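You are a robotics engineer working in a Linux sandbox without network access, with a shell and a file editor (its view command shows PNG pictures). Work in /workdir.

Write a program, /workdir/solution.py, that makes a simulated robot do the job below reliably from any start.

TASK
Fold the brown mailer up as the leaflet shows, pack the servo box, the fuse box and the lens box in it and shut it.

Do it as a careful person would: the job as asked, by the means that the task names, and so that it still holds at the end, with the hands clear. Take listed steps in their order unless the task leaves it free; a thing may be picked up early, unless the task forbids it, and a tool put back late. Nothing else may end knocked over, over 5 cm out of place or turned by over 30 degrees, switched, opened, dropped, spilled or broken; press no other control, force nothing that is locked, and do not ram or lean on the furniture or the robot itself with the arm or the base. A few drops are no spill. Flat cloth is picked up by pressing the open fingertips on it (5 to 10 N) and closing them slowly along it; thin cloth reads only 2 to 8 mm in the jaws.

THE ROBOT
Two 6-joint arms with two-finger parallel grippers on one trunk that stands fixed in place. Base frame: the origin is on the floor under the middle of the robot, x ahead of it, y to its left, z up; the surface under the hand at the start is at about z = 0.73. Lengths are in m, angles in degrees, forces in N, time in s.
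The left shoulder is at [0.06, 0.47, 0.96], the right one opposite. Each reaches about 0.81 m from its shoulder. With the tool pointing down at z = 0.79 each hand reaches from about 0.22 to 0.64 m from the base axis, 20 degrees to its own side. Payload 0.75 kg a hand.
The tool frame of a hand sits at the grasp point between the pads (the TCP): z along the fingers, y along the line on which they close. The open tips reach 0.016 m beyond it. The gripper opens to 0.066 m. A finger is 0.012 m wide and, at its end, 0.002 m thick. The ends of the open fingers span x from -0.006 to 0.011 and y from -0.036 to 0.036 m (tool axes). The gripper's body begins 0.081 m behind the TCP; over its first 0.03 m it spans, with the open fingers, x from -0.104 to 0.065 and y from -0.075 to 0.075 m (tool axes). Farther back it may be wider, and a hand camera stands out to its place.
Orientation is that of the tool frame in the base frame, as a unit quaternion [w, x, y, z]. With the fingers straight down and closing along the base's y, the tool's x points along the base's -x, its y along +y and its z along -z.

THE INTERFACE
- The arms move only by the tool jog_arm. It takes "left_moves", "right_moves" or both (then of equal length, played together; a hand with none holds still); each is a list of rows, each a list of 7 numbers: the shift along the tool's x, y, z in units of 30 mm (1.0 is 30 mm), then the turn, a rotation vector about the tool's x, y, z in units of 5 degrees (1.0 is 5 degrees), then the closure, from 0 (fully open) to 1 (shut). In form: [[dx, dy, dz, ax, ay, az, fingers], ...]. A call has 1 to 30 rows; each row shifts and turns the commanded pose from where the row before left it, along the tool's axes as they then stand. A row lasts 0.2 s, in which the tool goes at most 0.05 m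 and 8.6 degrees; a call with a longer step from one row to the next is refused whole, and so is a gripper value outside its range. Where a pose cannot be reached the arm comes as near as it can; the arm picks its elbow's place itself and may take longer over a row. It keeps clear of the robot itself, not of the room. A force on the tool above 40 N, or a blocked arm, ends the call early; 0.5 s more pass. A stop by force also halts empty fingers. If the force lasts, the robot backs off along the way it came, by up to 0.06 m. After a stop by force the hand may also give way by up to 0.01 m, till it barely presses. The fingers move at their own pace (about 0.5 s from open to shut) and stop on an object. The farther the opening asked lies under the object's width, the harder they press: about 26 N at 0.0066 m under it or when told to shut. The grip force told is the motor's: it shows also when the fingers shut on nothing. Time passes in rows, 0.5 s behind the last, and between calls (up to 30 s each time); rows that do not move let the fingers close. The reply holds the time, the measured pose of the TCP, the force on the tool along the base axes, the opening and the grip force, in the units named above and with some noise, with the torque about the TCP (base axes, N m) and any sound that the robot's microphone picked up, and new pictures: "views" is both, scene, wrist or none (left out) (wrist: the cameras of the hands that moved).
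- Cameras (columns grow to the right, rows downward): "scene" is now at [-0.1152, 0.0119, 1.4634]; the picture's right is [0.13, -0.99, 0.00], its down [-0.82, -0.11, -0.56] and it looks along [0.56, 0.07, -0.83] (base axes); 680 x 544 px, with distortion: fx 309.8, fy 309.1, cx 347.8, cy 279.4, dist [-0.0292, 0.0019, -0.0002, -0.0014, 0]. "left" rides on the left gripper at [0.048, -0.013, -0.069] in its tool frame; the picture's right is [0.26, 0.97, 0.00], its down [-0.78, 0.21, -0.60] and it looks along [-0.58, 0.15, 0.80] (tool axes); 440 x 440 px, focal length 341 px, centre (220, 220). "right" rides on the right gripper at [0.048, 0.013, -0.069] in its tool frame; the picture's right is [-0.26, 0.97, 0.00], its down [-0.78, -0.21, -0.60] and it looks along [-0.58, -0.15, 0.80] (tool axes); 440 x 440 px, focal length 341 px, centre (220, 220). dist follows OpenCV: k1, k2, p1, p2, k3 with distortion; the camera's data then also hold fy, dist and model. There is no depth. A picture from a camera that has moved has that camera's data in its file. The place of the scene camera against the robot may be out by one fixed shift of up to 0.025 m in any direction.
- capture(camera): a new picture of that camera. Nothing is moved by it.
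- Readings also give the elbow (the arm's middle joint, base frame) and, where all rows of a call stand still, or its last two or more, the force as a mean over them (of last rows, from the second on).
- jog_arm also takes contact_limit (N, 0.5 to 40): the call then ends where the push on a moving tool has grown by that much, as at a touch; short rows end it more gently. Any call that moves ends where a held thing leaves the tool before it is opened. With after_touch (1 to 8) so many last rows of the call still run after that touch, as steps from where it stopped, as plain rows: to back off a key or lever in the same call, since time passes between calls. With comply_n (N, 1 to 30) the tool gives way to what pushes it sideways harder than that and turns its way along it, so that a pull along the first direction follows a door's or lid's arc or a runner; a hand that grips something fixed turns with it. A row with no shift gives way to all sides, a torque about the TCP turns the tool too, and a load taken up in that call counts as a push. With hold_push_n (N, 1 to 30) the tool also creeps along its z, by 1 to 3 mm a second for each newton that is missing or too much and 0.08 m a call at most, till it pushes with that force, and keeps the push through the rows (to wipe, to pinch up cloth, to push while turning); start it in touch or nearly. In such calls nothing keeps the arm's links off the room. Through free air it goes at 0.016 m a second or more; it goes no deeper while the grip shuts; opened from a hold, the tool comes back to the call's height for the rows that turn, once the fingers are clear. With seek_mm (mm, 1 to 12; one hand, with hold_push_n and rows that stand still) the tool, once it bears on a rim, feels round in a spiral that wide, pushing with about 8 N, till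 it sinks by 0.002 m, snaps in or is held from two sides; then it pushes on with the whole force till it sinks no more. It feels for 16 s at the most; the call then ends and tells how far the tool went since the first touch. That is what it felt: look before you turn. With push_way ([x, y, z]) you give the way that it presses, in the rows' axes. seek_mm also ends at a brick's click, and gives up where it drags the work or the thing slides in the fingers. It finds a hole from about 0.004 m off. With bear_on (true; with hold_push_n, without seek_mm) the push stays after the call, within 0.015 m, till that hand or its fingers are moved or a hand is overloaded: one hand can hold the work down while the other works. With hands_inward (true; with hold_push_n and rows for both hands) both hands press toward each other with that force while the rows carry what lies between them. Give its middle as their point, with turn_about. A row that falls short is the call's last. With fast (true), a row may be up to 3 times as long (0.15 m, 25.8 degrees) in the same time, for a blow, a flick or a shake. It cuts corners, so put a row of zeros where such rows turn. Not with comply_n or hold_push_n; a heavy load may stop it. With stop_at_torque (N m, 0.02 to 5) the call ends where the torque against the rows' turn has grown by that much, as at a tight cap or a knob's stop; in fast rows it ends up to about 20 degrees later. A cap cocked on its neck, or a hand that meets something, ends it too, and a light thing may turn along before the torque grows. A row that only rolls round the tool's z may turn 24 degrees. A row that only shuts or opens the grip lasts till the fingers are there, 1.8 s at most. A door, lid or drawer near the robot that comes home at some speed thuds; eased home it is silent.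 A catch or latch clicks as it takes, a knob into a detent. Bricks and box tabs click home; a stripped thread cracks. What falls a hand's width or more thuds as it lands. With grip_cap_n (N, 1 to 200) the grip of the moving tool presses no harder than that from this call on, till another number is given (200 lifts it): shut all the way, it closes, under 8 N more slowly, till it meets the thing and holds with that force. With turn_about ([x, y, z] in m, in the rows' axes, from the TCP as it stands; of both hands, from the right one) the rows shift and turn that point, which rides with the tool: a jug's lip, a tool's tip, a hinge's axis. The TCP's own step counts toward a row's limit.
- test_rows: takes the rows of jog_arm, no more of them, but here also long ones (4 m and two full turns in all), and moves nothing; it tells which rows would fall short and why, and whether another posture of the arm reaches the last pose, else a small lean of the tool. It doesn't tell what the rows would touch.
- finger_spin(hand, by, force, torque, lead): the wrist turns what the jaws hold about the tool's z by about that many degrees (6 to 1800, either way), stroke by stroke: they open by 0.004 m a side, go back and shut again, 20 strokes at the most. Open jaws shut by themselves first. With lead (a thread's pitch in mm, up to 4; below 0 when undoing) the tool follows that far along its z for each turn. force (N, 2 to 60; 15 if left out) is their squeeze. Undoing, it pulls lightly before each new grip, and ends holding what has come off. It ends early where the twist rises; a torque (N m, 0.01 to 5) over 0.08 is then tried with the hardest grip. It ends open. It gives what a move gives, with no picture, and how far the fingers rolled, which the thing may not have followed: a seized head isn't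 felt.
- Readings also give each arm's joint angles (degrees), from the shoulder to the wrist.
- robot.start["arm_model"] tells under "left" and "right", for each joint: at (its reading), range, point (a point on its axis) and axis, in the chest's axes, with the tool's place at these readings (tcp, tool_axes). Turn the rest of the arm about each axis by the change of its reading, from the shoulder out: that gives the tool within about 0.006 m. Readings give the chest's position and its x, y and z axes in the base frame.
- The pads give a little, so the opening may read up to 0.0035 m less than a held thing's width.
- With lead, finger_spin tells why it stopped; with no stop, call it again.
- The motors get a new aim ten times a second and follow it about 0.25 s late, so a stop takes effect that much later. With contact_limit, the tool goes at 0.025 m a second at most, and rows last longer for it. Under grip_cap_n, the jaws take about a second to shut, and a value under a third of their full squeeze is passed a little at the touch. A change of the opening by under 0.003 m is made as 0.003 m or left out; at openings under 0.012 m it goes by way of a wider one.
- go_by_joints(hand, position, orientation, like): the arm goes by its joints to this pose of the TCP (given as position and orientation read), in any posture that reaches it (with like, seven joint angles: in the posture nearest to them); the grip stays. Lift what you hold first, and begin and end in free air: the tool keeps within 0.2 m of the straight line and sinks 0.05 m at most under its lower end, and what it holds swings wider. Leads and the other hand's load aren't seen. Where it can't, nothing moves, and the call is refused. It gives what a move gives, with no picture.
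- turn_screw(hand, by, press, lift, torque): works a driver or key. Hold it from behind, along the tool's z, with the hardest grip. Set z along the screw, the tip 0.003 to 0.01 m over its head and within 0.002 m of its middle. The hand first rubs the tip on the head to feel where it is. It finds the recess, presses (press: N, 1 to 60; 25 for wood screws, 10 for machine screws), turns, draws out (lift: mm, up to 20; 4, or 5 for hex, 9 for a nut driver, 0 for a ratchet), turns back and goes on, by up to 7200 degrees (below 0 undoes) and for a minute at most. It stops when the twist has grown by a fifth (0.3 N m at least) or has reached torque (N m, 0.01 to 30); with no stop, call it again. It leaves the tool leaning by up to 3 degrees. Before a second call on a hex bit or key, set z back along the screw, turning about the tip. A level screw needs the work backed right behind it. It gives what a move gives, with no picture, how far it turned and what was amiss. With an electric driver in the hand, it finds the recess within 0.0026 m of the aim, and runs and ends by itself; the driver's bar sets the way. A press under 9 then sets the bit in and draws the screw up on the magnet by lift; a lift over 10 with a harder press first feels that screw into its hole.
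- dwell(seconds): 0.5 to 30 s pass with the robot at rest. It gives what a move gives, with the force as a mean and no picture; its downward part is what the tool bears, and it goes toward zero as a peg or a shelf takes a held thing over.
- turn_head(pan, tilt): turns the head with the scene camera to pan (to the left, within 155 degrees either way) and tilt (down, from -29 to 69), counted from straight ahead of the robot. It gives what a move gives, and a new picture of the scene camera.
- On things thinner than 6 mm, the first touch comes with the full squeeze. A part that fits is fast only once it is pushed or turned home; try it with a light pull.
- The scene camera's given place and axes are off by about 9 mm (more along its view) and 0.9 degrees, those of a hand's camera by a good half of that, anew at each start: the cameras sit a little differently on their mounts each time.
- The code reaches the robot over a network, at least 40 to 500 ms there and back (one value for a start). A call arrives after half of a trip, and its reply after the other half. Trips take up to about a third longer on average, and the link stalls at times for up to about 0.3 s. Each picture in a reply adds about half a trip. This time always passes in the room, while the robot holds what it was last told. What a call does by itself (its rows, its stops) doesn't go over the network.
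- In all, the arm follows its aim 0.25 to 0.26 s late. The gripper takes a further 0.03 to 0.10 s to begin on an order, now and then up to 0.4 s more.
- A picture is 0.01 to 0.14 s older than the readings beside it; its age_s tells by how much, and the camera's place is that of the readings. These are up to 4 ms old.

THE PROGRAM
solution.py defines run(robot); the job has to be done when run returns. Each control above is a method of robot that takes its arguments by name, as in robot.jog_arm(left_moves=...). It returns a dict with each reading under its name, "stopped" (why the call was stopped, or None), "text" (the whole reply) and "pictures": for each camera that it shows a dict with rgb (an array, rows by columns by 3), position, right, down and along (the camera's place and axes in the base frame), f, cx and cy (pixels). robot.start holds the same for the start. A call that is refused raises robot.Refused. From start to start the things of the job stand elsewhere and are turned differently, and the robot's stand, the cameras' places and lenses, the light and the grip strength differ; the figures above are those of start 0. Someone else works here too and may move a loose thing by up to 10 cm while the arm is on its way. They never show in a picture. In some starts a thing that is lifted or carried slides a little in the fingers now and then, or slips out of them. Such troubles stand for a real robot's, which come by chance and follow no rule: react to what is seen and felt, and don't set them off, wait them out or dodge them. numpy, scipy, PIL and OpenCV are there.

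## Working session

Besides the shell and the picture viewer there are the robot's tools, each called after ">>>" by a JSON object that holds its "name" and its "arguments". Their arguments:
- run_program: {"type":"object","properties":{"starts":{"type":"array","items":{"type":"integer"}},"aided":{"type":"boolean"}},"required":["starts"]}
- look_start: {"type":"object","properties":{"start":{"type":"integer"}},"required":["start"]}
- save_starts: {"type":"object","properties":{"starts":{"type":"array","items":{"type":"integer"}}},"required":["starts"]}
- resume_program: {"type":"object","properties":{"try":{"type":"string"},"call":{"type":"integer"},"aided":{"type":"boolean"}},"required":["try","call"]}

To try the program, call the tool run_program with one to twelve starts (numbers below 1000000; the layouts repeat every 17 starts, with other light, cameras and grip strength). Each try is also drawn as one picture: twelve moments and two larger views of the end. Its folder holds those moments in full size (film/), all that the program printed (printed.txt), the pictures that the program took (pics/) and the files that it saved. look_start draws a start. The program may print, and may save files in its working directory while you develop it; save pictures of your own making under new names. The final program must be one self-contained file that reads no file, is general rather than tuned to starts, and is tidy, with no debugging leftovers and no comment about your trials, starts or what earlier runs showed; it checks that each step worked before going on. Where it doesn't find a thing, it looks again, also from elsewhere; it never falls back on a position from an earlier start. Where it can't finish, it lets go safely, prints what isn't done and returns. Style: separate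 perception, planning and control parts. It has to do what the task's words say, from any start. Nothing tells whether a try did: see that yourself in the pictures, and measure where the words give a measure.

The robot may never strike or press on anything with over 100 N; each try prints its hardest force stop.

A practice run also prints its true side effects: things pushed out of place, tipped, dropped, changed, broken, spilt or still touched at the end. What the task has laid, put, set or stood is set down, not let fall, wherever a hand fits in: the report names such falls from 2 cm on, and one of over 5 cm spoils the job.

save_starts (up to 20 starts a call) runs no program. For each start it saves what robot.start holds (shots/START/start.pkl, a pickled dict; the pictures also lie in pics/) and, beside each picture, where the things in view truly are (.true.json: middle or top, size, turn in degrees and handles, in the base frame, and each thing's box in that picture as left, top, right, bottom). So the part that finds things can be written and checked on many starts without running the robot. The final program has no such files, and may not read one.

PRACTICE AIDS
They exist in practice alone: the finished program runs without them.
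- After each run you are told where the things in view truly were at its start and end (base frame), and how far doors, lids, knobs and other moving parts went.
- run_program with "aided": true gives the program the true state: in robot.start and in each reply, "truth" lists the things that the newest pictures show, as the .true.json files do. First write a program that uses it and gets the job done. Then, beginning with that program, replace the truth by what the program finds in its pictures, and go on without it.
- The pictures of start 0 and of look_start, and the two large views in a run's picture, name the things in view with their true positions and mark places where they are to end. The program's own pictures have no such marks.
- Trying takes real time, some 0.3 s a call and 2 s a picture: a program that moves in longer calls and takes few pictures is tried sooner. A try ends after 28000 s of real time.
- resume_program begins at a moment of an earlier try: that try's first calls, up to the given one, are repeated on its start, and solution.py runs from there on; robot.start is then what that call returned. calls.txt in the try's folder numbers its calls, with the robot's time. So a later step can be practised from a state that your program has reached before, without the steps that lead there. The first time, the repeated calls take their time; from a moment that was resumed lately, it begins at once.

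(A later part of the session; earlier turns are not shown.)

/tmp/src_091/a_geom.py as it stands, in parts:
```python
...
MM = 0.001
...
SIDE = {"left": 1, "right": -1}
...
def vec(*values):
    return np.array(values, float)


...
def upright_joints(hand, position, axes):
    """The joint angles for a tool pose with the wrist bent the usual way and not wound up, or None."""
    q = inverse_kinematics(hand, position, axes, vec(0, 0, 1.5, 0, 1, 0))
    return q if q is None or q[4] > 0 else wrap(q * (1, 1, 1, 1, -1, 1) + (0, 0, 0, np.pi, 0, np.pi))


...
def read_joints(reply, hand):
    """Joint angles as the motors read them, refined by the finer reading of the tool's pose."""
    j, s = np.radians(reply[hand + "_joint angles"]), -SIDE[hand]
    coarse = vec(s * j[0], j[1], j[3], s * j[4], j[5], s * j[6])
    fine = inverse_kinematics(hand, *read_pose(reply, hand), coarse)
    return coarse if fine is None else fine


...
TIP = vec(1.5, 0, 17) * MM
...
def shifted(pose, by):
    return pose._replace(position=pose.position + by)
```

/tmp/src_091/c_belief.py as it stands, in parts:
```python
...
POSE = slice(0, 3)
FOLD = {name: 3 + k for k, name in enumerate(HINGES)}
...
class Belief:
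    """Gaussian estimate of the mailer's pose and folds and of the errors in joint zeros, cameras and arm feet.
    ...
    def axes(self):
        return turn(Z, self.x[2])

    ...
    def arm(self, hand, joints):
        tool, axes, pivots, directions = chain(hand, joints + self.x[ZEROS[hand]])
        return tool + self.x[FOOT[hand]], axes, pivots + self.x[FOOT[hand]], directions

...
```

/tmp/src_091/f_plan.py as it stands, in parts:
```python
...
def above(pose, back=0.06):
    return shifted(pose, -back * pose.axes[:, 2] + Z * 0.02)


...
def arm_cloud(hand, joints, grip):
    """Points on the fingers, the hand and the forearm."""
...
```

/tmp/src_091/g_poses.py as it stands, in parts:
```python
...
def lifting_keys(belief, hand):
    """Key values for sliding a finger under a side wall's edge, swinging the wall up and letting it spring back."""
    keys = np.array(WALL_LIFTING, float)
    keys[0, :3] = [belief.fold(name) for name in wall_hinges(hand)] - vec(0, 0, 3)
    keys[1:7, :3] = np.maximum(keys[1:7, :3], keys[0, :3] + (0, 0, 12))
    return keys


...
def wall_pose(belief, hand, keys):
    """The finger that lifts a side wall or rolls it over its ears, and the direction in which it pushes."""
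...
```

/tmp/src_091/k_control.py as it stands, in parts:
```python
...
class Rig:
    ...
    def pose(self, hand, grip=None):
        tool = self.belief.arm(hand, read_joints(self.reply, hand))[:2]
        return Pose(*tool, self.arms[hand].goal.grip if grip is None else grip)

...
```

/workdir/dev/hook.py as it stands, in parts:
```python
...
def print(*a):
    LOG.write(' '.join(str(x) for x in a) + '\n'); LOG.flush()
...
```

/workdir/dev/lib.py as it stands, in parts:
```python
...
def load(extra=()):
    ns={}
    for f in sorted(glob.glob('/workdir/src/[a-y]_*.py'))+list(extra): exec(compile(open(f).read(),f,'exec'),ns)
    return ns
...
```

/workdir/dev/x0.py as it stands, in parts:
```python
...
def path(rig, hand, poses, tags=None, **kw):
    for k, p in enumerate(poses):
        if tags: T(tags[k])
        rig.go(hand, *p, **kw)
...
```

```bash
cd /workdir; dev/L 091_start3 440 474 190 | grep -v near; echo; dev/L 091_start8 484 504 190| grep -v near
```

```text
#440 lock_side/fold_wall/land l:-7,174,31 e-3,-2,-4 F-0,1,-3 w33.9/0 | M382,17,-1 f=88 b=88 lfe=98 lbe=87 lo=44 li=20 rfe=95 rbe=85
#441 lock_side/fold_wall/push_wall l:-8,152,51 e-6,-9,0 F-0,2,-4 w33.9/0 | M382,17,-1 f=88 b=88 lfe=98 lbe=87 lo=61 lt=2 li=21 rfe=95 rbe=85
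#442 lock_side/fold_wall/push_wall l:-2,133,63 e-5,-9,-0 F-3,4,0 w33.9/0 | M382,17,-1 f=88 b=88 lfe=98 lbe=88 lo=73 lt=3 li=23 rfe=95 rbe=85
#443 lock_side/fold_wall/push_wall l:2,117,66 e-4,-6,-2 F-4,6,2 w33.8/0 | M382,17,0 f=88 b=88 lfe=98 lbe=89 lo=86 lt=3 li=22 rfe=95 rbe=85
#444 lock_side/fold_wall/push_wall l:6,107,67 e-3,-1,-4 F-6,12,5 w33.3/0 | M383,17,-1 f=88 b=88 lfe=98 lbe=96 lo=91 lt=15 li=31 rfe=95 rbe=85
#445 lock_side/fold_wall/push_wall l:7,103,66 e-2,0,-4 F-5,11,8 w33.3/0 | M383,17,-1 f=88 b=88 lfe=98 lbe=96 lo=91 lt=35 li=32 rfe=95 rbe=85
#446 lock_side/fold_wall/push_wall l:6,101,63 e-2,2,-5 F-2,7,10 w33.8/0 | M383,17,-1 f=88 b=88 lfe=98 lbe=96 lo=91 lt=59 li=30 rfe=95 rbe=85
#447 lock_side/fold_wall/push_wall l:6,100,60 e-2,3,-6 F-4,6,9 w33.9/0 | M383,17,-1 f=88 b=88 lfe=98 lbe=93 lo=90 lt=81 li=29 rfe=95 rbe=85
#448 lock_side/fold_wall/push_wall l:7,101,59 e-1,5,-5 F-5,6,8 w33.9/0 | M383,17,-1 f=88 b=88 lfe=97 lbe=89 lo=89 lt=90 li=29 rfe=95 rbe=85
#449 lock_side/fold_wall/push_wall l:9,99,58 e1,5,-3 F-4,6,7 w33.9/0 | M383,17,-1 f=88 b=88 lfe=94 lbe=89 lo=87 lt=92 li=29 rfe=95 rbe=85
#450 lock_side/fold_wall/push_wall l:10,98,57 e2,4,-1 F-4,4,8 w33.9/0 | M383,17,-1 f=88 b=88 lfe=94 lbe=89 lo=87 lt=92 li=31 rfe=95 rbe=85
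#451 lock_side/fold_wall/push_wall l:11,92,49 e3,3,-1 F-2,3,5 w37.0/0 | M383,17,-1 f=88 b=88 lfe=89 lbe=89 lo=88 lt=96 li=37 rfe=95 rbe=85
#452 lock_side/fold_wall/push_wall l:9,86,39 e1,-0,-1 F-4,3,5 w37.1/0 | M383,17,-1 f=88 b=88 lfe=89 lbe=89 lo=88 lt=98 li=40 rfe=95 rbe=85
#453 lock_side/fold_wall/push_wall l:9,82,28 e1,-1,1 F-2,4,5 w37.1/1 | M383,17,-1 f=88 b=88 lfe=89 lbe=89 lo=89 lt=98 li=46 rfe=95 rbe=84
#454 lock_side/fold_wall/push_wall l:9,80,14 e1,-2,0 F-2,4,4 w37.1/0 | M383,17,-1 f=88 b=88 lfe=89 lbe=89 lo=89 lt=98 li=54 rfe=95 rbe=84
#455 lock_side/fold_wall/pinch_wall l:9,81,12 e1,0,-0 F-2,2,1 w26.9/2 | M383,16,-1 f=88 b=87 lfe=89 lbe=89 lo=89 lt=98 li=62 rfe=96 rbe=86 !! stopped in row 1 (left hand): the held thing lef
#456 fold_wall/pinch_wall/take_up_again l:11,81,12 e3,-0,-0 F1,-1,2 w26.9/3 r:7,-78,51 e-1,-2,-2 F-0,1,11 w21.0/0 | M384,15,-1 f=88 b=88 lfe=89 lbe=89 lo=89 lt=98 li=62 rfe=95 rbe=85
#457 lock_side/fold_wall/pinch_wall l:11,82,14 e3,-2,2 F6,-10,-7 w8.2/33 | M385,8,-1 f=89 b=89 lfe=90 lbe=90 lo=90 lt=69 li=111 rfe=102 rbe=94
#458 lock_side/fold_wall/pinch_wall l:9,83,15 e1,-6,3 F6,-12,-7 w8.3/33 | M383,10,0,t1 f=89 b=89 lfe=90 lbe=90 lo=90 lt=69 li=111 rfe=102 rbe=93
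#459 fold_wall/pinch_wall/press l:7,85,12 e-1,-5,0 F2,-4,4 w8.2/33 | M382,10,0 f=89 b=89 lfe=90 lbe=90 lo=90 lt=69 li=111 rfe=100 rbe=91
#460 fold_wall/pinch_wall/press l:7,85,12 e-1,-5,0 F5,-8,10 w8.2/33 | M382,10,0 f=89 b=89 lfe=90 lbe=90 lo=90 lt=69 li=111 rfe=100 rbe=91
#461 lock_side/fold_wall/lock_wall l:7,85,12 e-1,-5,0 F4,-7,17 w8.2/33 | M382,10,0 f=89 b=89 lfe=90 lbe=90 lo=90 lt=69 li=111 rfe=100 rbe=90
#462 lock_side/fold_wall/lock_wall l:7,85,12 e-1,-5,0 F5,-8,24 w8.2/33 | M382,10,0 f=89 b=89 lfe=90 lbe=90 lo=90 lt=70 li=110 rfe=100 rbe=90
#463 lock_side/fold_wall/lock_wall l:7,85,12 e-1,-5,0 F1,-5,-3 w8.2/33 | M382,10,0 f=89 b=89 lfe=90 lbe=90 lo=90 lt=71 li=109 rfe=100 rbe=90
#464 fold_wall/lock_wall/grip l:11,88,14 e3,-2,2 F2,-4,-4 w30.2/0 | M382,10,0 f=89 b=89 lfe=90 lbe=90 lo=90 lt=70 li=109 rfe=100 rbe=90
#465 fold_wall/lock_wall/back_out l:-23,88,77 e-2,-2,1 F4,-6,-4 w30.2/0 | M382,10,0 f=89 b=89 lfe=90 lbe=90 lo=90 lt=70 li=109 rfe=100 rbe=90
#466 lock_side/fold_wall/lock_wall l:-1,90,76 e-1,1,-0 F-4,7,2 w4.5/0 | M382,10,0 f=89 b=89 lfe=90 lbe=90 lo=90 lt=70 li=109 rfe=100 rbe=90
#467 fold_wall/lock_wall/land l:1,87,65 e0,-0,1 F-4,6,2 w4.5/0 | M382,10,0 f=89 b=89 lfe=90 lbe=90 lo=90 lt=70 li=109 rfe=100 rbe=90
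#468 fold_wall/lock_wall/press l:0,89,63 e-0,2,-1 F-0,1,9 w4.6/1 | M382,10,0 f=89 b=89 lfe=90 lbe=90 lo=90 lt=70 li=109 rfe=100 rbe=90
#469 fold_wall/lock_wall/press l:0,89,63 e-0,2,-1 F3,-4,22 w4.6/1 | M382,10,0 f=89 b=89 lfe=90 lbe=90 lo=90 lt=70 li=108 rfe=100 rbe=90
#470 fold_wall/lock_wall/wait | M382,10,0 f=89 b=89 lfe=90 lbe=90 lo=90 lt=70 li=108 rfe=100 rbe=90
#471 fold_wall/lock_wall/press l:2,89,64 e1,1,0 F-0,-0,-4 w4.5/0 | M382,10,0 f=89 b=89 lfe=90 lbe=90 lo=90 lt=70 li=109 rfe=100 rbe=90
#472 lock_side/fold_wall/lock_wall l:2,88,80 e1,1,1 F-0,-2,-4 w4.5/0 | M382,10,0 f=89 b=89 lfe=90 lbe=90 lo=90 lt=70 li=109 rfe=100 rbe=90
While trying to lock the left wall: the wall's tabs have not caught.
#473 recover/let_go/grip l:2,90,80 e1,2,1 F-0,0,-6 w14.4/0 | M382,10,0 f=89 b=89 lfe=90 lbe=90 lo=90 lt=70 li=108 rfe=100 rbe=90
#474 lock_side/recover/let_go l:2,90,90 e1,3,-1 F-0,0,-5 w14.4/0 | M382,10,1 f=89 b=89 lfe=90 lbe=90 lo=90 lt=70 li=108 rfe=100 rbe=90

#484 lock_side/fold_wall/push_wall l:11,93,51 e3,4,1 F-3,3,5 w36.8/1 | M389,10,-2 f=89 b=90 lfe=89 lbe=89 lo=88 lt=96 li=39 rfe=95 rbe=92 ri=24
#485 lock_side/fold_wall/push_wall l:10,88,43 e2,1,2 F-4,5,5 w36.8/1 | M389,10,-2 f=89 b=90 lfe=89 lbe=89 lo=88 lt=98 li=42 rfe=95 rbe=92 ri=24
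#486 lock_side/fold_wall/push_wall l:10,84,31 e2,1,3 F-2,5,4 w36.8/0 | M389,10,-2 f=89 b=90 lfe=89 lbe=89 lo=89 lt=98 li=50 rfe=95 rbe=92
#487 lock_side/fold_wall/push_wall l:8,82,16 e0,-0,2 F-4,4,4 w36.8/0 | M389,10,-2 f=89 b=90 lfe=89 lbe=89 lo=89 lt=98 li=57 rfe=95 rbe=92
#488 lock_side/fold_wall/pinch_wall l:8,79,16 e0,-1,4 F-6,8,5 w28.6/2 | M389,10,-2 f=89 b=90 lfe=89 lbe=90 lo=89 lt=98 li=59 rfe=96 rbe=92
#489 lock_side/fold_wall/pinch_wall l:9,83,17 e1,-1,5 F2,-6,-4 w20.3/17 | M389,10,-2 f=89 b=90 lfe=89 lbe=89 lo=89 lt=86 li=80 rfe=96 rbe=92
#490 lock_side/fold_wall/pinch_wall l:9,88,18 e1,-1,6 F2,-4,-2 w8.5/18 | M390,10,-3 f=89 b=90 lfe=90 lbe=90 lo=90 lt=75 li=105 rfe=96 rbe=92
#491 fold_wall/pinch_wall/press l:9,88,18 e1,-1,6 F-2,4,9 w8.5/18 | M390,10,-3 f=89 b=90 lfe=90 lbe=90 lo=90 lt=76 li=105 rfe=96 rbe=92
#492 fold_wall/pinch_wall/press l:9,88,18 e1,-1,6 F-2,3,17 w8.5/18 | M390,10,-3 f=89 b=90 lfe=90 lbe=90 lo=90 lt=78 li=102 rfe=96 rbe=92
#493 lock_side/fold_wall/lock_wall l:10,89,17 e1,-1,5 F2,-3,23 w8.5/18 | M390,10,-3 f=89 b=90 lfe=90 lbe=90 lo=90 lt=81 li=100 rfe=96 rbe=92 !! heard: click, click
#494 lock_side/fold_wall/lock_wall l:8,89,12 e0,-1,0 F6,-6,22 w8.7/18 | M390,10,-3 f=89 b=90 lfe=90 lbe=90 lo=90 lt=81 li=99 rfe=96 rbe=92
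#495 lock_side/fold_wall/lock_wall l:8,89,12 e0,-1,0 F2,-6,-2 w8.5/18 | M390,10,-2 f=89 b=90 lfe=90 lbe=90 lo=90 lt=81 li=99 rfe=96 rbe=92
#496 fold_wall/lock_wall/grip l:10,90,14 e2,-0,2 F1,-2,-4 w29.5/0 | M390,10,-2 f=89 b=90 lfe=90 lbe=90 lo=90 lt=81 li=98 rfe=96 rbe=92 ri=24
#497 fold_wall/lock_wall/back_out l:-21,90,77 e-1,0,1 F4,-7,-3 w29.5/0 | M390,10,-2 f=89 b=90 lfe=90 lbe=90 lo=90 lt=81 li=98 rfe=96 rbe=92 ri=24
#498 lock_side/fold_wall/lock_wall l:1,89,75 e1,1,-1 F-5,7,2 w3.1/0 | M390,10,-2 f=89 b=90 lfe=90 lbe=90 lo=90 lt=81 li=98 rfe=96 rbe=92 ri=24
#499 fold_wall/lock_wall/land l:-0,86,66 e0,-1,2 F1,-0,3 w3.1/0 | M390,10,-2 f=89 b=90 lfe=90 lbe=90 lo=90 lt=81 li=98 rfe=96 rbe=92 ri=24
#500 fold_wall/lock_wall/press l:-2,88,63 e-2,0,-1 F2,-2,8 w3.1/0 | M390,10,-2 f=89 b=90 lfe=90 lbe=90 lo=90 lt=81 li=98 rfe=96 rbe=92 ri=24
#501 fold_wall/lock_wall/press l:-3,88,62 e-2,0,-2 F7,-5,17 w2.9/0 | M390,10,-2 f=89 b=90 lfe=90 lbe=90 lo=90 lt=81 li=98 rfe=96 rbe=92 ri=24
#502 fold_wall/lock_wall/wait | M390,10,-2 f=89 b=90 lfe=90 lbe=90 lo=90 lt=81 li=98 rfe=96 rbe=92 ri=24
#503 fold_wall/lock_wall/press l:-2,86,64 e-1,-1,0 F-0,2,-3 w3.1/0 | M390,10,-2 f=89 b=90 lfe=90 lbe=90 lo=90 lt=81 li=98 rfe=96 rbe=92 ri=24
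#504 lock_side/fold_wall/lock_wall l:-2,86,80 e-1,-1,1 F0,1,-5 w3.1/0 | M390,10,-2 f=89 b=90 lfe=90 lbe=90 lo=90 lt=81 li=98 rfe=96 rbe=92 ri=24
```

```bash
cd /workdir; export OMP_NUM_THREADS=1; cat > dev/locks.py <<'X'
"""One line for each attempt at locking a wall."""
import sys; sys.path.insert(0,'/workdir/dev')
from lib import *
for r in sys.argv[1:]:
  for d in sorted(glob.glob('/workdir/runs/'+r+'*')):
    L=[e for e in pickle.load(open(d+'/log.pkl','rb')) if e['name']!='capture']; b=Belief()
    for i,e in enumerate(L):
        if 'pinch_wall' in e['tag'] and 'pinch_wall' not in L[i-1]['tag']:
            h=next(iter(e['arms'])); s=SIDE[h]
            def tip(e):
                b.x=e['x']; p,a=b.arm(h,read_joints(e['reply'],h))[:2]; return b.axes.T@(p+a@TIP-b.origin)*1000
            k=i
            while k<len(L) and ('pinch_wall' in L[k]['tag'] or 'lock_wall' in L[k]['tag']): k+=1
            Q=L[i:k]; T=lambda q,n: q['truth'][n]['now']
            J=[q for q in Q if q['tag'].endswith('lock_wall')][1:2]
            if not J: continue
            J=J[0]; M=lambda q: vec(*q['truth']['brown mailer']['centre'])*1000
            print(d[-7:],e['n'],h[0],f"g{J['reply'][h+'_finger_force']:.0f} w{1000*J['reply'][h+'_gripper_width']:.1f} Fy{s*J['reply'][h+'_contact_force'][1]:.0f} z{tip(J)[2]:.0f} dM{s*(M(J)-M(L[i-1]))[1]:.0f} f{T(J,'front wall'):.1f} b{T(J,'back wall'):.1f} o{T(J,h+' outer wall'):.1f}",
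                  ' '.join(f"{T(q,h+' wall top'):.0f}"+('*' if 'click' in str(q['reply'].get('heard')) else '') for q in Q if 'take_up' not in q['tag']))
X
python3 dev/locks.py 091 090 089 2>&1 | cut -c1-160 | head -60
```

```text
_start0 528 l g21 w8.6 Fy-3 z19 dM-4 f86.6 b88.2 o89.7 92 72 72 72 72 74 80* 80 80 80 80 80 80 80 83 83 83
_start0 626 r g19 w8.7 Fy-10 z12 dM-2 f88.3 b88.3 o89.7 99 74 70 70 73 80* 81 81 81 81 81 81 81 83 85 86 86
_start1 492 r g29 w8.4 Fy-3 z19 dM-4 f89.4 b87.7 o89.8 98 79 72 72 72 73 75 76 78 78 78 78 81* 81 81 81 81
_start1 573 l g32 w8.3 Fy-3 z16 dM-2 f89.4 b87.7 o89.9 98 70 70 70 70 70 72 72 76 77 77 77 81* 83 85 85 85
start10 471 r g22 w8.5 Fy-6 z15 dM-3 f90.0 b91.1 o89.9 98 70 70 70 70 71 73 74 75 75 75 76 77 85* 86 86 86
start10 554 l g27 w8.5 Fy-2 z16 dM-1 f88.3 b87.7 o89.8 98 69 69 70 70 71 74 75 76 77 77 77 81* 85 88 88 88
start12 468 r g31 w8.3 Fy-3 z14 dM-4 f88.3 b88.6 o89.7 98 70 70 70 70 78 80* 80 80 80 80 80 80 84 85 85 85
start12 550 l g31 w8.3 Fy-7 z15 dM-2 f90.0 b87.1 o89.8 98 71 70 70 71 72 74 75 76 77 77 77 81* 81 85 85 85
start13 440 r g26 w8.4 Fy-6 z17 dM-4 f87.7 b90.6 o89.8 98 69 72 72 72 72 74 75 76 77 77 77 81* 88 90 90 90
start13 522 l g30 w8.4 Fy-4 z18 dM-1 f88.3 b87.7 o89.7 99 69 71 71 71 72 78 79 79 79 79 79 81* 82 83 84 84
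start14 469 l g28 w8.3 Fy-8 z11 dM-3 f87.1 b90.8 o89.7 98 70 70 70 70 77 80* 80 80 80 80 80 80 80 80 80 80
start14 551 r g22 w8.5 Fy-5 z16 dM-2 f88.9 b88.3 o89.7 98 69 69 69 70 74 81* 82 82 82 82 82 82 82 85 85 85
start16 458 r g24 w8.4 Fy-11 z18 dM-3 f86.0 b88.9 o89.8 98 70 70 70 70 72 74 75 76 77 77 77 81* 81 81 81 81
start16 560 l g33 w8.4 Fy1 z16 dM-1 f88.9 b88.3 o89.9 99 70 70 70 70 70 73 73 76 77 77 77 81* 85 88 88 88
_start2 589 r g29 w8.1 Fy-3 z17 dM-4 f86.0 b87.1 o90.4 19 52 58 58 59 60 60 60 49 34 34 34 34 34 34 34 34
_start2 657 r g31 w8.1 Fy-4 z14 dM-4 f91.1 b90.0 o90.4 42 55 58 58 58 59 60 60 49 34 34 34 35 35 35 35 34
_start2 725 r g32 w8.1 Fy-7 z13 dM-3 f91.1 b90.0 o90.4 46 56 58 58 58 59 60 60 50 34 34 34 35 35 34 34 34
_start2 793 r g32 w8.1 Fy-4 z13 dM-3 f91.7 b90.6 o90.4 45 55 58 58 58 59 60 60 50 34 34 34 35 35 35 34 34
_start2 860 r g31 w8.1 Fy-3 z12 dM-3 f91.7 b90.6 o90.4 46 55 58 58 58 59 60 60 51 34 34 34 35 35 34 34 34
_start3 455 l g33 w8.2 Fy-8 z12 dM-7 f89.4 b89.0 o90.0 98 69 69 69 69 69 70 71 70 70 70 70 70 70 70 70 70
_start3 526 l g33 w8.2 Fy-11 z12 dM-8 f91.1 b91.1 o90.0 70 68 68 68 68 68 69 69 70 54 54 54 56 56 56 56 56
_start5 472 l g25 w8.5 Fy-0 z13 dM-2 f90.0 b91.1 o89.7 98 70 70 71 71 80* 80 80 80 80 80 80 80 85 86 86 86
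_start5 555 r g23 w8.5 Fy-2 z15 dM-2 f87.7 b87.7 o89.7 98 72 72 72 72 74 77 78 79 79 79 79 81* 86 86 87 87
_start7 521 r g26 w8.4 Fy-5 z15 dM-3 f88.9 b87.1 o89.8 98 70 70 70 70 72 75 76 77 77 77 77 78 85* 86 86 86
_start7 604 l g31 w8.4 Fy-9 z17 dM-1 f87.7 b87.7 o89.8 98 72 72 72 72 73 75 76 77 77 78 78 81* 81 81 81 81
_start8 488 l g18 w8.7 Fy-6 z12 dM0 f88.8 b90.0 o89.7 98 86 75 76 78 81* 81 81 81 81 81 81 81 81 81 81 81
_start8 569 r g17 w9.0 Fy-4 z8 dM-1 f88.9 b88.9 o89.7 98 85 70 71 78 81* 81 81 81 81 81 81 81 86 88 89 89
_start0 472 l g26 w8.5 Fy-8 z15 dM-5 f87.1 b91.3 o89.7 98 70 70 70 72 75 77 78 79 79 79 79 79 83* 85 85 85
_start1 478 l g25 w8.4 Fy-8 z19 dM-6 f87.1 b88.2 o89.8 99 70 70 70 70 70 74 75 76 77 77 78 81* 86 88 89 89
_start1 550 r g33 w8.3 Fy-5 z16 dM-2 f88.3 b88.3 o89.9 98 70 70 70 70 70 72 73 75 76 76 76 81* 82 83 84 84
start11 493 l g28 w8.3 Fy-5 z16 dM-2 f86.0 b88.9 o89.8 97 71 71 71 71 72 74 75 77 77 77 78 81* 81 81 81 81
start11 563 r g32 w8.4 Fy-3 z16 dM-3 f88.3 b89.4 o89.7 98 70 70 70 70 72 77 79 79 79 79 79 81* 82 85 85 85
start12 496 l g26 w8.5 Fy-8 z18 dM-3 f88.9 b87.7 o89.7 98 70 70 70 70 72 77 78 78 78 78 78 81* 81 81 81 81
start12 566 r g31 w8.3 Fy-5 z17 dM-2 f88.9 b88.3 o89.9 98 70 70 70 71 71 73 75 76 76 76 76 81* 82 83 83 83
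start13 439 l g32 w8.4 Fy-8 z16 dM-3 f88.3 b90.0 o89.7 98 70 70 71 71 80* 80 81 81 81 81 81 81 86 86 86 86
start13 511 r g22 w8.6 Fy-6 z15 dM-0 f89.4 b90.0 o89.7 98 70 70 70 70 72 78 79 79 79 79 79 80* 86 86 86 86
start15 443 l g20 w8.5 Fy-8 z16 dM-2 f87.7 b91.1 o89.7 98 83 71 72 80* 80 81 81 81 81 81 81 81 87 88 89 89
start15 513 r g20 w8.7 Fy-7 z15 dM-0 f91.1 b90.6 o89.7 98 88 70 74 80* 80 81 81 81 81 81 81 81 87 89 90 90
_start4 449 l g21 w8.4 Fy-4 z17 dM-3 f87.7 b91.3 o89.7 98 73 73 73 73 74 80* 80 81 81 81 81 81 84 86 86 86
_start4 521 r g34 w8.4 Fy-3 z16 dM-2 f88.9 b91.1 o89.9 98 70 70 70 70 71 72 72 76 76 76 76 79 80* 80 80 80
_start6 465 l g18 w8.5 Fy-7 z14 dM-1 f90.0 b91.0 o89.7 98 83 71 71 72 75 82* 82 82 82 82 82 82 85 86 86 86
_start6 535 r g18 w8.7 Fy-2 z13 dM-1 f89.4 b90.6 o89.7 98 82 70 70 71 76 81* 81 81 81 81 81 81 86 88 89 89
_start9 537 l g22 w8.5 Fy-5 z14 dM-2 f90.6 b90.8 o89.8 98 69 69 70 70 72 77 78 78 78 78 78 80* 80 80 80 80
_start9 608 r g24 w8.5 Fy-1 z15 dM-1 f90.0 b90.4 o89.8 98 70 71 71 71 72 76 76 77 78 78 78 81* 81 81 81 81
```

```bash
cd /workdir; sed -n 1,175p src/f_plan.py; sed -n 1,86p src/d_table.py | grep -n -A32 "^def survey_bay"
```

```text
# ----------------------------------------------------------------------------
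# Planning
# ----------------------------------------------------------------------------

def attitude(hand, lean, pitch=0, spin=0):
    """Tool axes in the mailer's frame, from fingers down and closing along v.

    The hand leans toward its own side and pitches toward the lid; a spin of 90 degrees
    turns its camera toward its own side.
    """
    s = SIDE[hand]
    return rot(Y, pitch) @ rot(X, -s * lean) @ rot(Z, -s * spin) @ DOWN


def home(hand):
    """Where a hand waits, out of the scene camera's way."""
    return Pose(vec(0.27, SIDE[hand] * 0.40, 0.96), DOWN, 0.0)


def above(pose, back=0.06):
    return shifted(pose, -back * pose.axes[:, 2] + Z * 0.02)


def swung(pose, pivot, axis, degrees):
    rotation = rot(axis, degrees)
    return Pose(pivot + rotation @ (pose.position - pivot), rotation @ pose.axes, pose.grip)


def off_table(pose, height=4 * MM):
    return shifted(pose, Z * max(0, TABLE + height - finger_cloud(pose)[:, 2].min()))


def between_keys(keys, at):
    """A row between those of a table of key values; `at` counts rows."""
    return [np.interp(at, range(len(keys)), column) for column in np.transpose(keys)]


def finger_cloud(pose, finger=0):
    plus, minus = both_fingers(FINGER_POINTS, FULL_OPENING * (1 - pose.grip))
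    return pose.position + {1: plus, -1: minus, 0: np.vstack([plus, minus])}[finger] @ pose.axes.T


def body_cloud(pose):
    return pose.position + BODY_POINTS @ pose.axes.T


def distance_map(outline):
    """Distance (m) from an outline on a millimetre grid, with the grid's corner."""
    corner = outline[:, :2].min(0) - 40 * MM
    cells = (outline[:, 1::-1] - corner[::-1]) / MM
    outside = np.ones(tuple(np.ceil(cells.max(0)[::-1]).astype(int) + 41), np.uint8)
    cv2.fillPoly(outside, [np.round(cells).astype(np.int32)], 0)
    return cv2.distanceTransform(outside, cv2.DIST_L2, 5) * MM, corner


PANEL_DISTANCE = {name: distance_map(panel.outline) for name, panel in PANELS.items()}


def beside_panel(name, flat):
    """How far points in flat coordinates lie beside a panel's outline (40 mm at most)."""
    distance, corner = PANEL_DISTANCE[name]
    cells = np.clip(np.round((flat[:, :2] - corner) / MM).astype(int), 0, np.array(distance.shape) - 1)
    return distance[cells[:, 0], cells[:, 1]]


def panel_gap(frames, name, points):
    flat = (points - frames[name][1]) @ frames[name][0]
    return np.hypot(beside_panel(name, flat), flat[:, 2] - CARD / 2).min() - CARD / 2


JOINT_RANGE = np.radians([(-170, 170), (-100, 68), (22, 160), (-165, 165), (8, 122), (-170, 170)])
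CLEARANCE = 14 * MM
LEAFLET_SLOPE = 0.2


def reachable_joints(hand, pose):
    q = upright_joints(hand, pose.position, pose.axes)
    return q if q is not None and np.all((q > JOINT_RANGE[:, 0]) & (q < JOINT_RANGE[:, 1])) else None


def arm_cloud(hand, joints, grip):
    """Points on the fingers, the hand and the forearm."""
    position, axes, pivots, directions = chain(hand, joints)
    pose = Pose(position, axes, grip)
    ring = 35 * MM * np.array([directions[2], -directions[2], *(s * np.cross(*directions[2:4]) for s in (1, -1))])
    forearm = (np.linspace(pivots[2], pivots[3], 16)[:, None] + ring).reshape(-1, 3)
    return np.vstack([finger_cloud(pose)[::4], body_cloud(pose), forearm])


def box_cloud(box):
    length, width, height = BOX_SIZE[box.name] / MM
    corners = box_corners((-length / 2, -width / 2, 0), (length / 2, width / 2, height))
    return box.place + surface_points(corners, 5 * MM) @ rot(Z, box.yaw).T


def room_gap(bay, points):
    """How far points stay from the robot's plate, the leaflets and the things in the next bay.

    The bay's clearings are places where a box was seen, so that nothing else stands there.
    """
    x, y, height = (points - Z * TABLE).T

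    def corner(beside, over):
        return np.hypot(np.maximum(beside, 0), np.maximum(over, 0)).min()

    to_leaflet, to_line = bay.far + LEAFLET_SLOPE * height - x, bay.left - y
    for place in bay.clearings:
        to_line[np.hypot(x - place[0], y - place[1]) < 0.08] = 0.1
    return min(corner(x - PLATE_FRONT, height + TABLE - PLATE_TOP) - 8 * MM, to_leaflet.min(),
               corner(to_leaflet - 0.06, to_line + 0.01),
               corner(to_line + 0.035, height - 0.075), corner(to_line + 0.13, height - 0.11))


def panel_outlines(frames):
    return {name: PANELS[name].outline @ rotation.T + shift for name, (rotation, shift) in frames.items()}


class Obstacles:
    """What a hand keeps clear of: the mailer, the bay's bounds, and `others`, points on boxes and the other arm.

    `load` holds points on what the hand carries, in the tool's frame.
    """

    def __init__(self, hand, frames, bay, others, load=()):
        self.hand, self.frames, self.bay = hand, frames, bay
        self.raised = [name for name, outline in panel_outlines(frames).items() if outline[:, 2].max() > TABLE + 6 * MM]
        self.others, self.load = cKDTree(np.reshape(others, (-1, 3))), np.reshape(load, (-1, 3))

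    def gap(self, joints, grip, table=True):
        position, axes = chain(self.hand, joints)[:2]
        points = np.vstack([arm_cloud(self.hand, joints, grip), position + self.load @ axes.T])
        return min(points[:, 2].min() - TABLE - CARD if table else np.inf, room_gap(self.bay, points),
                   self.others.query(points[::2], distance_upper_bound=0.06)[0].min(),
                   *(panel_gap(self.frames, name, points) for name in self.raised))

    def room_at(self, pose, table=True):
        """The gap at a pose; below zero where the arm cannot reach it."""
        joints = reachable_joints(self.hand, pose)
        return -1.0 if joints is None else self.gap(joints, pose.grip, table)


def joint_line(start, end, step=np.radians(6)):
    return np.linspace(start, end, 2 + int(np.abs(end - start).max() / step))[1:]


def waypoints(belief, hand):
    """Places beside, before and over the mailer through which a hand may travel."""
    places = ((-10, 230, 190), (-60, 230, 120), (-50, 130, 130), (-40, 40, 130), (-60, 330, 200), (100, 260, 200),
              (130, 260, 90))
    return [belief.point(u, SIDE[hand] * v, z) for u, v, z in places] + [home(hand).position]


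def plan_route(obstacles, start, goal, places):
    """Poses that lead from one pose to another through free air, by way of some of the given places."""
    hand = obstacles.hand
    ends = [upright_joints(hand, pose.position, pose.axes) for pose in (start, goal)]
    if ends[0] is None or ends[1] is None:
        raise NoWay(f"the {hand} arm cannot reach {np.round(goal.position, 3)}")
    stops = [shifted(pose, Z * lift) for pose in (start, goal) for lift in (0.025, 0.06, 0.12)]
    stops += [shifted(pose, -0.04 * pose.axes[:, 2]) for pose in (start, goal)]
    stops += [Pose(place, axes, goal.grip) for place in places for axes in (start.axes, goal.axes, DOWN)]
    nodes = ends + [q for q in (reachable_joints(hand, stop) for stop in stops) if q is not None]
    grip = min(start.grip, goal.grip)
    gaps = [min(obstacles.gap(q, grip), 1.5 * CLEARANCE) for q in nodes]
    places = [chain(hand, q)[0] for q in nodes]

    def cost(a, b):
        return 0.05 + np.linalg.norm(places[a] - places[b]) + 0.08 * np.abs(nodes[a] - nodes[b]).max()

    def free(a, b):
        line = joint_line(nodes[a], nodes[b], np.radians(2))
        slack = 0.5 * MM * np.arange(len(line)) - MM
        needed = np.minimum(CLEARANCE, np.minimum(gaps[a] + slack, gaps[b] + slack[::-1]))
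        return all(obstacles.gap(q, grip) >= need for q, need in zip(line[:-1], needed))
9:def survey_bay(belief, view):
10-    """The working place: from the table's right edge to the yellow line, and up to the leaflet's foot."""
11-    grid, camera = TableMap(3 * MM), belief.camera(view)
12-    seen = grid.sample(camera, 1 - robot_mask(belief, view), 0) > 0.99
13-    red, green, blue = np.moveaxis(np.log(grid.sample(camera, view.smooth, 0) + 4), 2, 0)
14-    plain = seen & ~(grid.sample(camera, card_mask(view), 0) > 0)
15-    near = (grid.xs < 0.56)[:, None]
16-    yellow = (plain & near & (green - blue > 0.5) & (red - green < 0.25)).sum(0) * (grid.ys > belief.x[1])
17-    steps = np.abs(np.roll(green, 2, 1) - np.roll(green, -2, 1)) * (plain & np.roll(plain, 3, 1) & np.roll(plain, -3, 1))
18-    edge = (np.minimum(steps, 0.3) * near).sum(0) * (grid.ys < belief.x[1] - 0.15) * (grid.ys > -0.48)
19-    if yellow.max() < 15 or edge.max() < 2:
20-        return None
21-    right, left = grid.ys[edge.argmax()], grid.ys[yellow > 0.7 * yellow.max()].min() + 5 * MM
22-    middle = (grid.ys > right + 0.08) & (grid.ys < left - 0.12)
23-    rise = (np.roll(green, -3, 0) - green > 0.08) & plain & np.roll(plain, -3, 0)
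24-    foot = np.flatnonzero((rise[:, middle].mean(1) > 0.4) & (grid.xs > 0.5))
25-    return Bay(right, left, grid.xs[foot[0]], []) if len(foot) else None
26-
27-
28-def key_colour(name, colours):
29-    """Where the colour that marks a box is: the servo's blue, the fuse label's red, the lens box's black."""
30-    red, green, blue = np.moveaxis(np.log(colours + 4), -1, 0)
31-    if name == "servo":
32-        return (blue - red > 0.55) & (blue > np.log(60))
33-    if name == "fuse":
34-        return (red - green > 0.14) & (red - green > 0.72 * (red - blue))
35-    grey = (np.abs(red - blue) < 0.25) & (colours[..., 1] > 0)
36-    return grey & (green < np.percentile(green[grey], 85) - np.log(2)) if grey.any() else grey
37-
38-
39-def spot_boxes(belief, view, name, bay):
40-    """Places in and just beside the bay where a patch of the box's colour is."""
41-    grid, camera = TableMap(2 * MM, (0.15, bay.right - 0.01), (bay.far - 0.15, bay.left - bay.right + 0.11)), belief.camera(view)
```

```bash
cd /workdir; export OMP_NUM_THREADS=1; cat dev/lib.py | head -20; cat > /tmp/t1.py <<'X'
import sys; sys.path.insert(0,'/workdir/dev')
from lib import *
b=Belief(); b.x[POSE]=(0.38,-0.03,0)
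for n,a in {'front':70,'back':66,'left inner':18,'right inner':18}.items(): b.x[FOLD[n]]=np.radians(a)
keys=lifting_keys(b,'left')
def out(pose):
    q=upright_joints('left',pose.position,pose.axes); P=arm_cloud('left',q,pose.grip)-b.origin
    return [int(1000*P[P[:,2]<h,1].max()) if (P[:,2]<h).any() else 0 for h in (0.066,0.075,0.09)]
for k in keys:
    p=wall_pose(b,'left',k)[0]; print(k[:5],np.round(1000*(p.position+p.axes@TIP-b.origin)),out(p))
p=wall_pose(b,'left',keys[0])[0]
for gap in (14,20):
  for back in (0,0.02,0.06): print(gap,back,out(shifted(p,gap*MM*Y)),out(above(shifted(p,gap*MM*Y),back)))
X
python3 /tmp/t1.py
```

```text
import glob,pickle,sys,time,json
def load(extra=()):
    ns={}
    for f in sorted(glob.glob('/workdir/src/[a-y]_*.py'))+list(extra): exec(compile(open(f).read(),f,'exec'),ns)
    return ns
globals().update({k:v for k,v in load().items() if not k.startswith('__')})
np.set_printoptions(precision=3,suppress=True,linewidth=200)
def solve(hand,pose,near=None):
    s=SIDE[hand]
    if near is None:
        near=np.radians([-s*55,0,90,0,60,0]); q=inverse_kinematics(hand,pose.position,pose.axes,near)
        if q is None: return None
        if q[4]<0: q=q+[0,0,0,np.pi,0,np.pi]; q[4]*=-1
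        q[3]=wrap(q[3]); q[5]=wrap(q[5]); return q
    return inverse_kinematics(hand,pose.position,pose.axes,near)
def mk(x=0.385,y=0.0,yaw=0,**f):
    b=Belief(); b.x[:3]=x,y,np.radians(yaw)
    for n,a in f.items():
        for m in HINGES:
            if ''.join(w[0] for w in m.split())==n: b.x[FOLD[m]]=np.radians(a)
[ 0.  0. 15. 48. 44.] [ -4. 212.   6.] [330, 330, 338]
[ 0.  3. 46. 38. 46.] [ -4. 193.  23.] [313, 313, 313]
[ 2.  4. 46. 28. 46.] [-20. 185.  19.] [305, 305, 305]
[ 3.  4. 46. 19. 46.] [-20. 181.  13.] [300, 300, 300]
[20.  7. 36. 19. 48.] [-20. 169.  39.] [290, 290, 290]
[48.  8. 34. 20. 45.] [-20. 142.  71.] [0, 161, 248]
[88.  8. 34. 22. 40.] [-20.  82.  86.] [0, 0, 98]
[62.  4. 28. 22. 42.] [-20. 127.  82.] [0, 0, 152]
[40.  0. 20. 22. 44.] [-20. 162.  58.] [189, 206, 277]
14 0 [344, 344, 352] [344, 344, 344]
14 0.02 [344, 344, 352] [351, 358, 358]
14 0.06 [344, 344, 352] [274, 290, 375]
20 0 [350, 350, 358] [350, 350, 350]
20 0.02 [350, 350, 358] [357, 364, 364]
20 0.06 [350, 350, 358] [280, 296, 381]
```

```bash
cd /workdir; for s in 0 1 12; do grep -n "lift_wall" runs/091_start$s/log.txt | grep -v LOOK | head -24 | cut -d: -f2- | sed 's/lock_side\///; s/ lfe=[0-9]*//; s/ lbe=[0-9]*//; s/ rfe=[0-9]*//; s/ rbe=[0-9]*//' | cut -c1-150 | sed -n 2,14p; echo; done
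```

```text
#471 lift_wall/approach/travel l:-5,272,73 e-1,-0,2 F3,-1,1 w39.8/0 | M390,20,-1 f=68 b=65 li=26
#474 lift/lift_wall/approach l:-6,229,10 e-2,-1,2 F-4,1,5 w39.8/0 | M390,20,-1 f=68 b=65 li=26
#475 lift/lift_wall l:-6,210,8 e-2,-1,2 F-5,2,3 w39.8/0 | M390,20,-1 f=68 b=65 li=26
#476 lift/lift_wall/push_wall l:-5,204,15 e-1,0,2 F-2,2,-4 w39.6/0 | M390,20,-1 f=68 b=65 lt=2 li=32
#477 lift/lift_wall/push_wall l:-5,192,27 e-1,-1,4 F-2,3,-3 w39.8/0 | M390,20,-1 f=68 b=65 lt=6 li=43
#478 lift/lift_wall/push_wall l:-13,188,24 e-1,-2,3 F6,1,-5 w39.8/0 | M390,20,-1 f=68 b=65 lo=5 lt=5 li=39
#479 lift/lift_wall/push_wall l:-20,185,23 e0,-0,3 F6,1,-4 w39.6/0 | M390,20,-1 f=68 b=65 lo=6 lt=6 li=40
#480 lift/lift_wall/push_wall l:-21,183,19 e-1,0,3 F-4,4,5 w39.8/0 | M390,20,-1 f=68 b=65 lo=5 lt=6 li=41
#481 lift/lift_wall/push_wall l:-21,179,16 e-1,-1,3 F-4,4,5 w39.8/0 | M390,20,-1 f=68 b=65 lo=6 lt=6 li=42
#482 lift/lift_wall/push_wall l:-23,172,30 e-3,-3,3 F4,-0,-7 w39.9/0 | M390,20,-1 f=68 b=65 lo=12 lt=7 li=42
#483 lift/lift_wall/push_wall l:-23,167,41 e-3,-2,3 F5,-0,-6 w39.8/0 | M390,20,-1 f=68 b=65 lo=20 lt=7 li=42
#484 lift/lift_wall/push_wall l:-23,156,59 e-2,-2,2 F-1,2,-5 w39.8/0 | M390,20,-1 f=68 b=65 lo=33 lt=7 li=42
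#485 lift/lift_wall/push_wall l:-24,139,74 e-4,-3,3 F-1,2,-5 w39.8/0 | M390,20,-1 f=68 b=65 lo=47 lt=7 li=42

#401 lift_wall/approach/travel r:-6,-273,72 e-2,0,1 F1,1,4 w40.0/0 | M377,-22,0 f=69 b=64 ri=18
#404 lift/lift_wall/approach r:-7,-231,9 e-3,1,1 F-3,-1,3 w40.0/0 | M377,-22,0 f=69 b=64 ri=18
#405 lift/lift_wall r:-6,-216,6 e-2,-4,-0 F-6,-6,6 w40.1/0 | M376,-22,0 f=69 b=64 ri=17
#406 lift/lift_wall/push_wall r:-4,-213,9 e-0,-7,0 F-2,-9,-4 w40.4/1 | M376,-20,0 f=69 b=64 ri=19
#407 lift/lift_wall/push_wall r:-2,-200,26 e2,-7,4 F-6,-10,2 w40.5/2 | M377,-19,1 f=69 b=64 rt=3 ri=37
#408 lift/lift_wall/push_wall r:-2,-201,26 e9,-11,6 F4,-11,3 w40.0/0 | M377,-19,1 f=69 b=64 rt=3 ri=38
#409 lift/lift_wall/push_wall r:-3,-200,27 e17,-15,8 F5,-13,6 w39.6/0 | M377,-19,0 f=69 b=64 rt=3 ri=39
#410 lift/lift_wall/push_wall r:-4,-201,20 e15,-18,4 F-4,-19,13 w39.7/0 | M377,-15,0 f=69 b=64 ri=33
#411 lift/lift_wall/push_wall r:-5,-202,15 e14,-21,2 F-4,-20,12 w39.8/0 | M378,-13,-1 f=69 b=64 ri=28
#412 lift/lift_wall/push_wall r:-6,-186,35 e13,-11,8 F6,-8,3 w39.0/0 | M378,-13,-1 f=69 b=64 rt=7 ri=45
#413 lift/lift_wall/push_wall r:-22,-168,41 e-2,2,3 F4,1,-6 w40.1/1 | M377,-13,-1 f=69 b=64 ro=13 rt=9 ri=39
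#414 lift/lift_wall/push_wall r:-23,-156,58 e-3,2,1 F-1,-3,-6 w40.0/0 | M377,-13,-1 f=69 b=64 ro=26 rt=9 ri=38
#415 lift/lift_wall/push_wall r:-24,-140,73 e-4,2,2 F-1,-2,-5 w40.0/0 | M377,-13,-1 f=69 b=64 ro=40 rt=9 ri=38

#410 lift_wall/approach/travel r:-4,-273,73 e-0,0,1 F1,0,2 w40.0/0 | M380,-19,1 f=68 b=64 ri=19
#413 lift/lift_wall/approach r:-3,-231,11 e1,1,2 F-4,-1,3 w40.0/0 | M380,-19,1 f=68 b=64 ri=19
#414 lift/lift_wall r:-2,-215,6 e2,-4,0 F-5,-6,5 w39.8/0 | M380,-19,1 f=68 b=64 ri=17
#415 lift/lift_wall/push_wall r:-1,-212,10 e3,-7,1 F-3,-8,-3 w40.1/2 | M380,-18,2 f=68 b=64 ri=21
#416 lift/lift_wall/push_wall r:1,-202,27 e5,-9,4 F-5,-12,4 w40.5/2 | M380,-17,2 f=68 b=64 rt=3 ri=37
#417 lift/lift_wall/push_wall r:2,-201,28 e13,-11,7 F5,-10,3 w39.8/0 | M380,-16,2 f=68 b=64 rt=3 ri=38
#418 lift/lift_wall/push_wall r:1,-200,29 e20,-14,10 F7,-11,4 w39.2/0 | M380,-15,2 f=68 b=64 rt=4 ri=39
#419 lift/lift_wall/push_wall r:0,-201,24 e19,-18,8 F-3,-20,15 w39.4/0 | M380,-13,2 f=68 b=64 ri=36
#420 lift/lift_wall/push_wall r:-19,-179,15 e1,2,2 F-4,-3,3 w39.8/0 | M381,-12,1 f=68 b=64 ro=7 rt=7 ri=33
#421 lift/lift_wall/push_wall r:-21,-173,30 e-0,2,3 F5,1,-6 w40.0/0 | M381,-12,1 f=68 b=64 ro=12 rt=8 ri=34
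#422 lift/lift_wall/push_wall r:-22,-166,41 e-2,3,2 F4,0,-6 w40.0/0 | M381,-12,1 f=68 b=64 ro=17 rt=9 ri=35
#423 lift/lift_wall/push_wall r:-21,-156,59 e-1,2,2 F0,-2,-5 w40.0/0 | M381,-12,1 f=68 b=64 ro=31 rt=8 ri=32
#424 lift/lift_wall/push_wall r:-22,-140,73 e-1,2,2 F0,-2,-6 w40.0/0 | M381,-12,1 f=68 b=64 ro=45 rt=8 ri=32
```

```bash
cd /workdir; export OMP_NUM_THREADS=1; cat dev/moved.py | head -30; cat > /tmp/t2.py <<'X'
import sys; sys.path.insert(0,'/workdir/dev')
from lib import *
for d in sorted(glob.glob('/workdir/runs/09*')+glob.glob('/workdir/runs/08[5-9]*')):
    try: L=pickle.load(open(d+'/log.pkl','rb'))
    except Exception: continue
    last={}; near={}
    for e in L:
        r=e['reply']
        for n,t in e['truth'].items():
            if not (n.endswith('box') or n=='brown mailer') or 'centre' not in t: continue
            c=vec(*t['centre']); dist=min(np.linalg.norm(vec(*r[h+'_position'])-c) for h in SIDE)
            near[n]=min(near.get(n,9),dist)
            if n in e['seen']:
                if n in last and np.linalg.norm(c-last[n])>0.012 and near[n]>(0.06 if n!='brown mailer' else 0.0) and not any(k in e['tag'] for k in ('tow','transfer')): print(d[-11:],e['n'],n,np.round(1000*(c-last[n])),f'{near[n]:.3f}',e['tag'])
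                last[n]=c; near[n]=dist
X
python3 /tmp/t2.py | head -40
```

```text
import sys,pickle,glob,numpy as np
sys.path.insert(0,'/workdir/dev')
for r in sys.argv[1:]:
    d=sorted(glob.glob('/workdir/runs/'+r))[0]; L=pickle.load(open(d+'/log.pkl','rb')); last={}; when={}
    for e in L:
        for n in e['seen']:
            if 'mailer' in n or 'box' in n and n.split()[0] in('servo','fuse','lens') or 'pivot' in e['truth'][n] or 'centre' not in e['truth'][n]: continue
            c=np.array(e['truth'][n]['centre'])
            if n in last and np.linalg.norm(c-last[n])>0.002: print(d[-11:],n,when[n],'->',e['n'],e['tag'],last[n],c)
            last[n]=c; when[n]=e['n']
/085_start3 136 fuse box [22. 46.  0.] 0.108 measure/visit_vantage/travel
/085_start5 310 brown mailer [ 2. -1. 12.] 0.065 curl/curl_front
/085_start7 333 brown mailer [12.  0. -5.] 0.068 curl/curl_front
/085_start7 456 brown mailer [-16.   6.   1.] 0.084 first_wall/stand_walls
/085_start7 489 brown mailer [-16.  11.   0.] 0.081 first_wall/stand_walls
/085_start7 525 brown mailer [-16.  16.   0.] 0.075 first_wall/stand_walls
/085_start7 548 brown mailer [17. -8. -1.] 0.103 stand_walls/hold_front/grip
/085_start7 550 brown mailer [-12.   7.   0.] 0.103 stand_walls/hold_front/press
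/085_start7 558 brown mailer [-17.  16.   1.] 0.081 first_wall/stand_walls
/085_start7 579 brown mailer [  3.   3. -12.] 0.056 let_go/jump
/085_start9 175 brown mailer [  4. -15.   0.] 0.170 lift_edge/nip
086_start15 335 brown mailer [  5.   0. -11.] 0.056 curl/curl_front
/086_start3 133 fuse box [83. 12.  0.] 0.110 measure/visit_vantage/travel
/086_start7 229 brown mailer [-12.  -3.   0.] 0.163 by_the_wing/swing_back_up
/086_start9 252 brown mailer [ 0. -1. 12.] 0.161 by_the_tuck/bend
/086_start9 253 brown mailer [  0.   1. -12.] 0.161 by_the_tuck/bend
/086_start9 354 brown mailer [11. -2. -5.] 0.063 curl/curl_front
/086_start9 624 brown mailer [ 2. 12. -1.] 0.122 fold_wall/roll_wall/push_wall
090_start13 195 brown mailer [ 0.  0. 13.] 0.167 by_the_tuck/bend
090_start13 196 brown mailer [  0.   0. -13.] 0.167 by_the_tuck/bend
/090_start4 197 brown mailer [ 0.  0. 12.] 0.159 by_the_tuck/bend
/090_start4 198 brown mailer [  0.   0. -12.] 0.159 by_the_tuck/bend
/090_start6 303 brown mailer [ 0. -1. 13.] 0.067 curl/curl_front
/090_start8 465 brown mailer [-17.  38.   0.] 0.102 lock_side/let_go/take_up_again
091_start12 145 brown mailer [ 2. 15.  0.] 0.176 lift_edge/nip
091_start12 213 brown mailer [ 1.  1. 13.] 0.160 by_the_tuck/bend
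091_start12 214 brown mailer [  0.  -1. -13.] 0.160 by_the_tuck/bend
/091_start2 226 brown mailer [ 2. 12.  0.] 0.170 lift_edge/nip
```

```bash
cd /workdir; export OMP_NUM_THREADS=1; cat dev/E; grep -n "def updated" -A42 src/c_belief.py; grep -n "def settle" -B1 -A8 src/c_belief.py;  grep -n "def unsettle" -A10 src/c_belief.py; grep -n "def loosen" -A8 src/c_belief.py
```

```text
#!/bin/bash
# E: run an edit script from stdin with ed helpers
cd /workdir/dev; (echo 'from ed import *'; cat) > /workdir/dev/_e.py; python3 _e.py; rm _e.py
424:def updated(belief, views, former):
425-    """The best outcome of fitting some views of one moment; the first is the scene camera's.
426-
427-    The views are tried from the belief as it is, as it would be after a knock, and with the `former` angles of folds
428-    that were just worked on. Where that leaves something unexplained, they are also tried with the mailer anywhere
429-    on the table and with the missed panels folded otherwise.
430-    """
431-    def best_with(prior, odds):
432-        outcomes.extend(fit_in_turn(prior, order, odds) for order in [views, views[::-1]][:len(views)])
433-        return max(outcomes, key=lambda outcome: outcome.score)
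434-
435-    outcomes, knocked = [], belief.copy()
436-    knocked.unsettle(8 * MM, 5)
437-    best_with(belief, 0)
438-    best = best_with(knocked, -8)
439-    if former:
440-        unchanged = knocked.copy()
441-        for name, angle in former.items():
442-            unchanged.expect(name, angle, 7)
443-        best = best_with(unchanged, -12)
444-    if "scene" not in best.seen:
445-        fit = search_mailer(knocked, views[0])
446-        if trusted(fit):
447-            knocked.reset(POSE, fit.belief.x[POSE], (8 * MM, 8 * MM, 0.07))
448-            best = best_with(knocked, -12)
449-    if best.missed:
450-        knocked.x = best.belief.x.copy()
451-        for name in {hinge for panel in best.missed for hinge in lineage(panel)}:
452-            knocked.doubt(name, 30 if name in best.missed and (name in former or not belief.knows(name)) else 7)
453-        best = best_with(knocked, -14)
454-    return best
455-
456-
457-FINGER_EDGES = MM * np.array([np.linspace(a, b, 9)[2:-2] for a, b in (  # the outline of a fingertip as its camera sees it
458-    ((11.2, 11.25, 0), (9.07, 1.5, 15.5)), ((9.07, 0, 15.5), (-1, 0, 15.5)), ((-1, 0, 15.5), (-6.88, 1.73, 0)))])
459-
460-
461-def fit_fingers(belief, view):
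462-    """The belief with a hand camera's mount fitted to where the black fingertips appear in its view."""
463-    fit, mount, offsets = belief.copy(), MOUNT[view.name], np.arange(-24, 24.1, 0.5)
464-    for noise in (4, 2.5, 2.5):
465-        tool, axes = fit.arm(view.name, view.joints[view.name])[:2]
466-        points, camera = tool + np.vstack(both_fingers(FINGER_EDGES, view.opening[view.name])) @ axes.T, fit.camera(view)
112-
113:    def settle(self, folds):
114-        """Takes some hinges to be locked at given angles from now on."""
115-        for name, angle in folds.items():
116-            self.expect(name, angle, 1)
117-        self.settled |= set(folds)
118-
119-    def leeway(self, name):
120-        return np.degrees(self.spread(FOLD[name]))
121-
129:    def unsettle(self, slip, creep):
130-        """Allows for the mailer having slipped (m) and for its raised folds having crept (degrees)."""
131-        self.loosen(POSE, (slip, slip, slip / 0.12))
132-        for name in HINGES:
133-            if any(self.fold(hinge) > 4 for hinge in lineage(name)):
134-                self.doubt(name, creep)
135-
136-    def adopt(self, other):
137-        self.x, self.cov = other.x.copy(), other.cov.copy()
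138-
139-    def end_calibration(self):
101:    def loosen(self, index, spread):
102-        extra = np.zeros(len(self.x))
103-        extra[index] = np.square(spread)
104-        self.cov += np.diag(extra)
105-
106-    def spread(self, index):
107-        return np.sqrt(np.diag(self.cov)[index])
108-
109-    def expect(self, name, degrees, spread):
```

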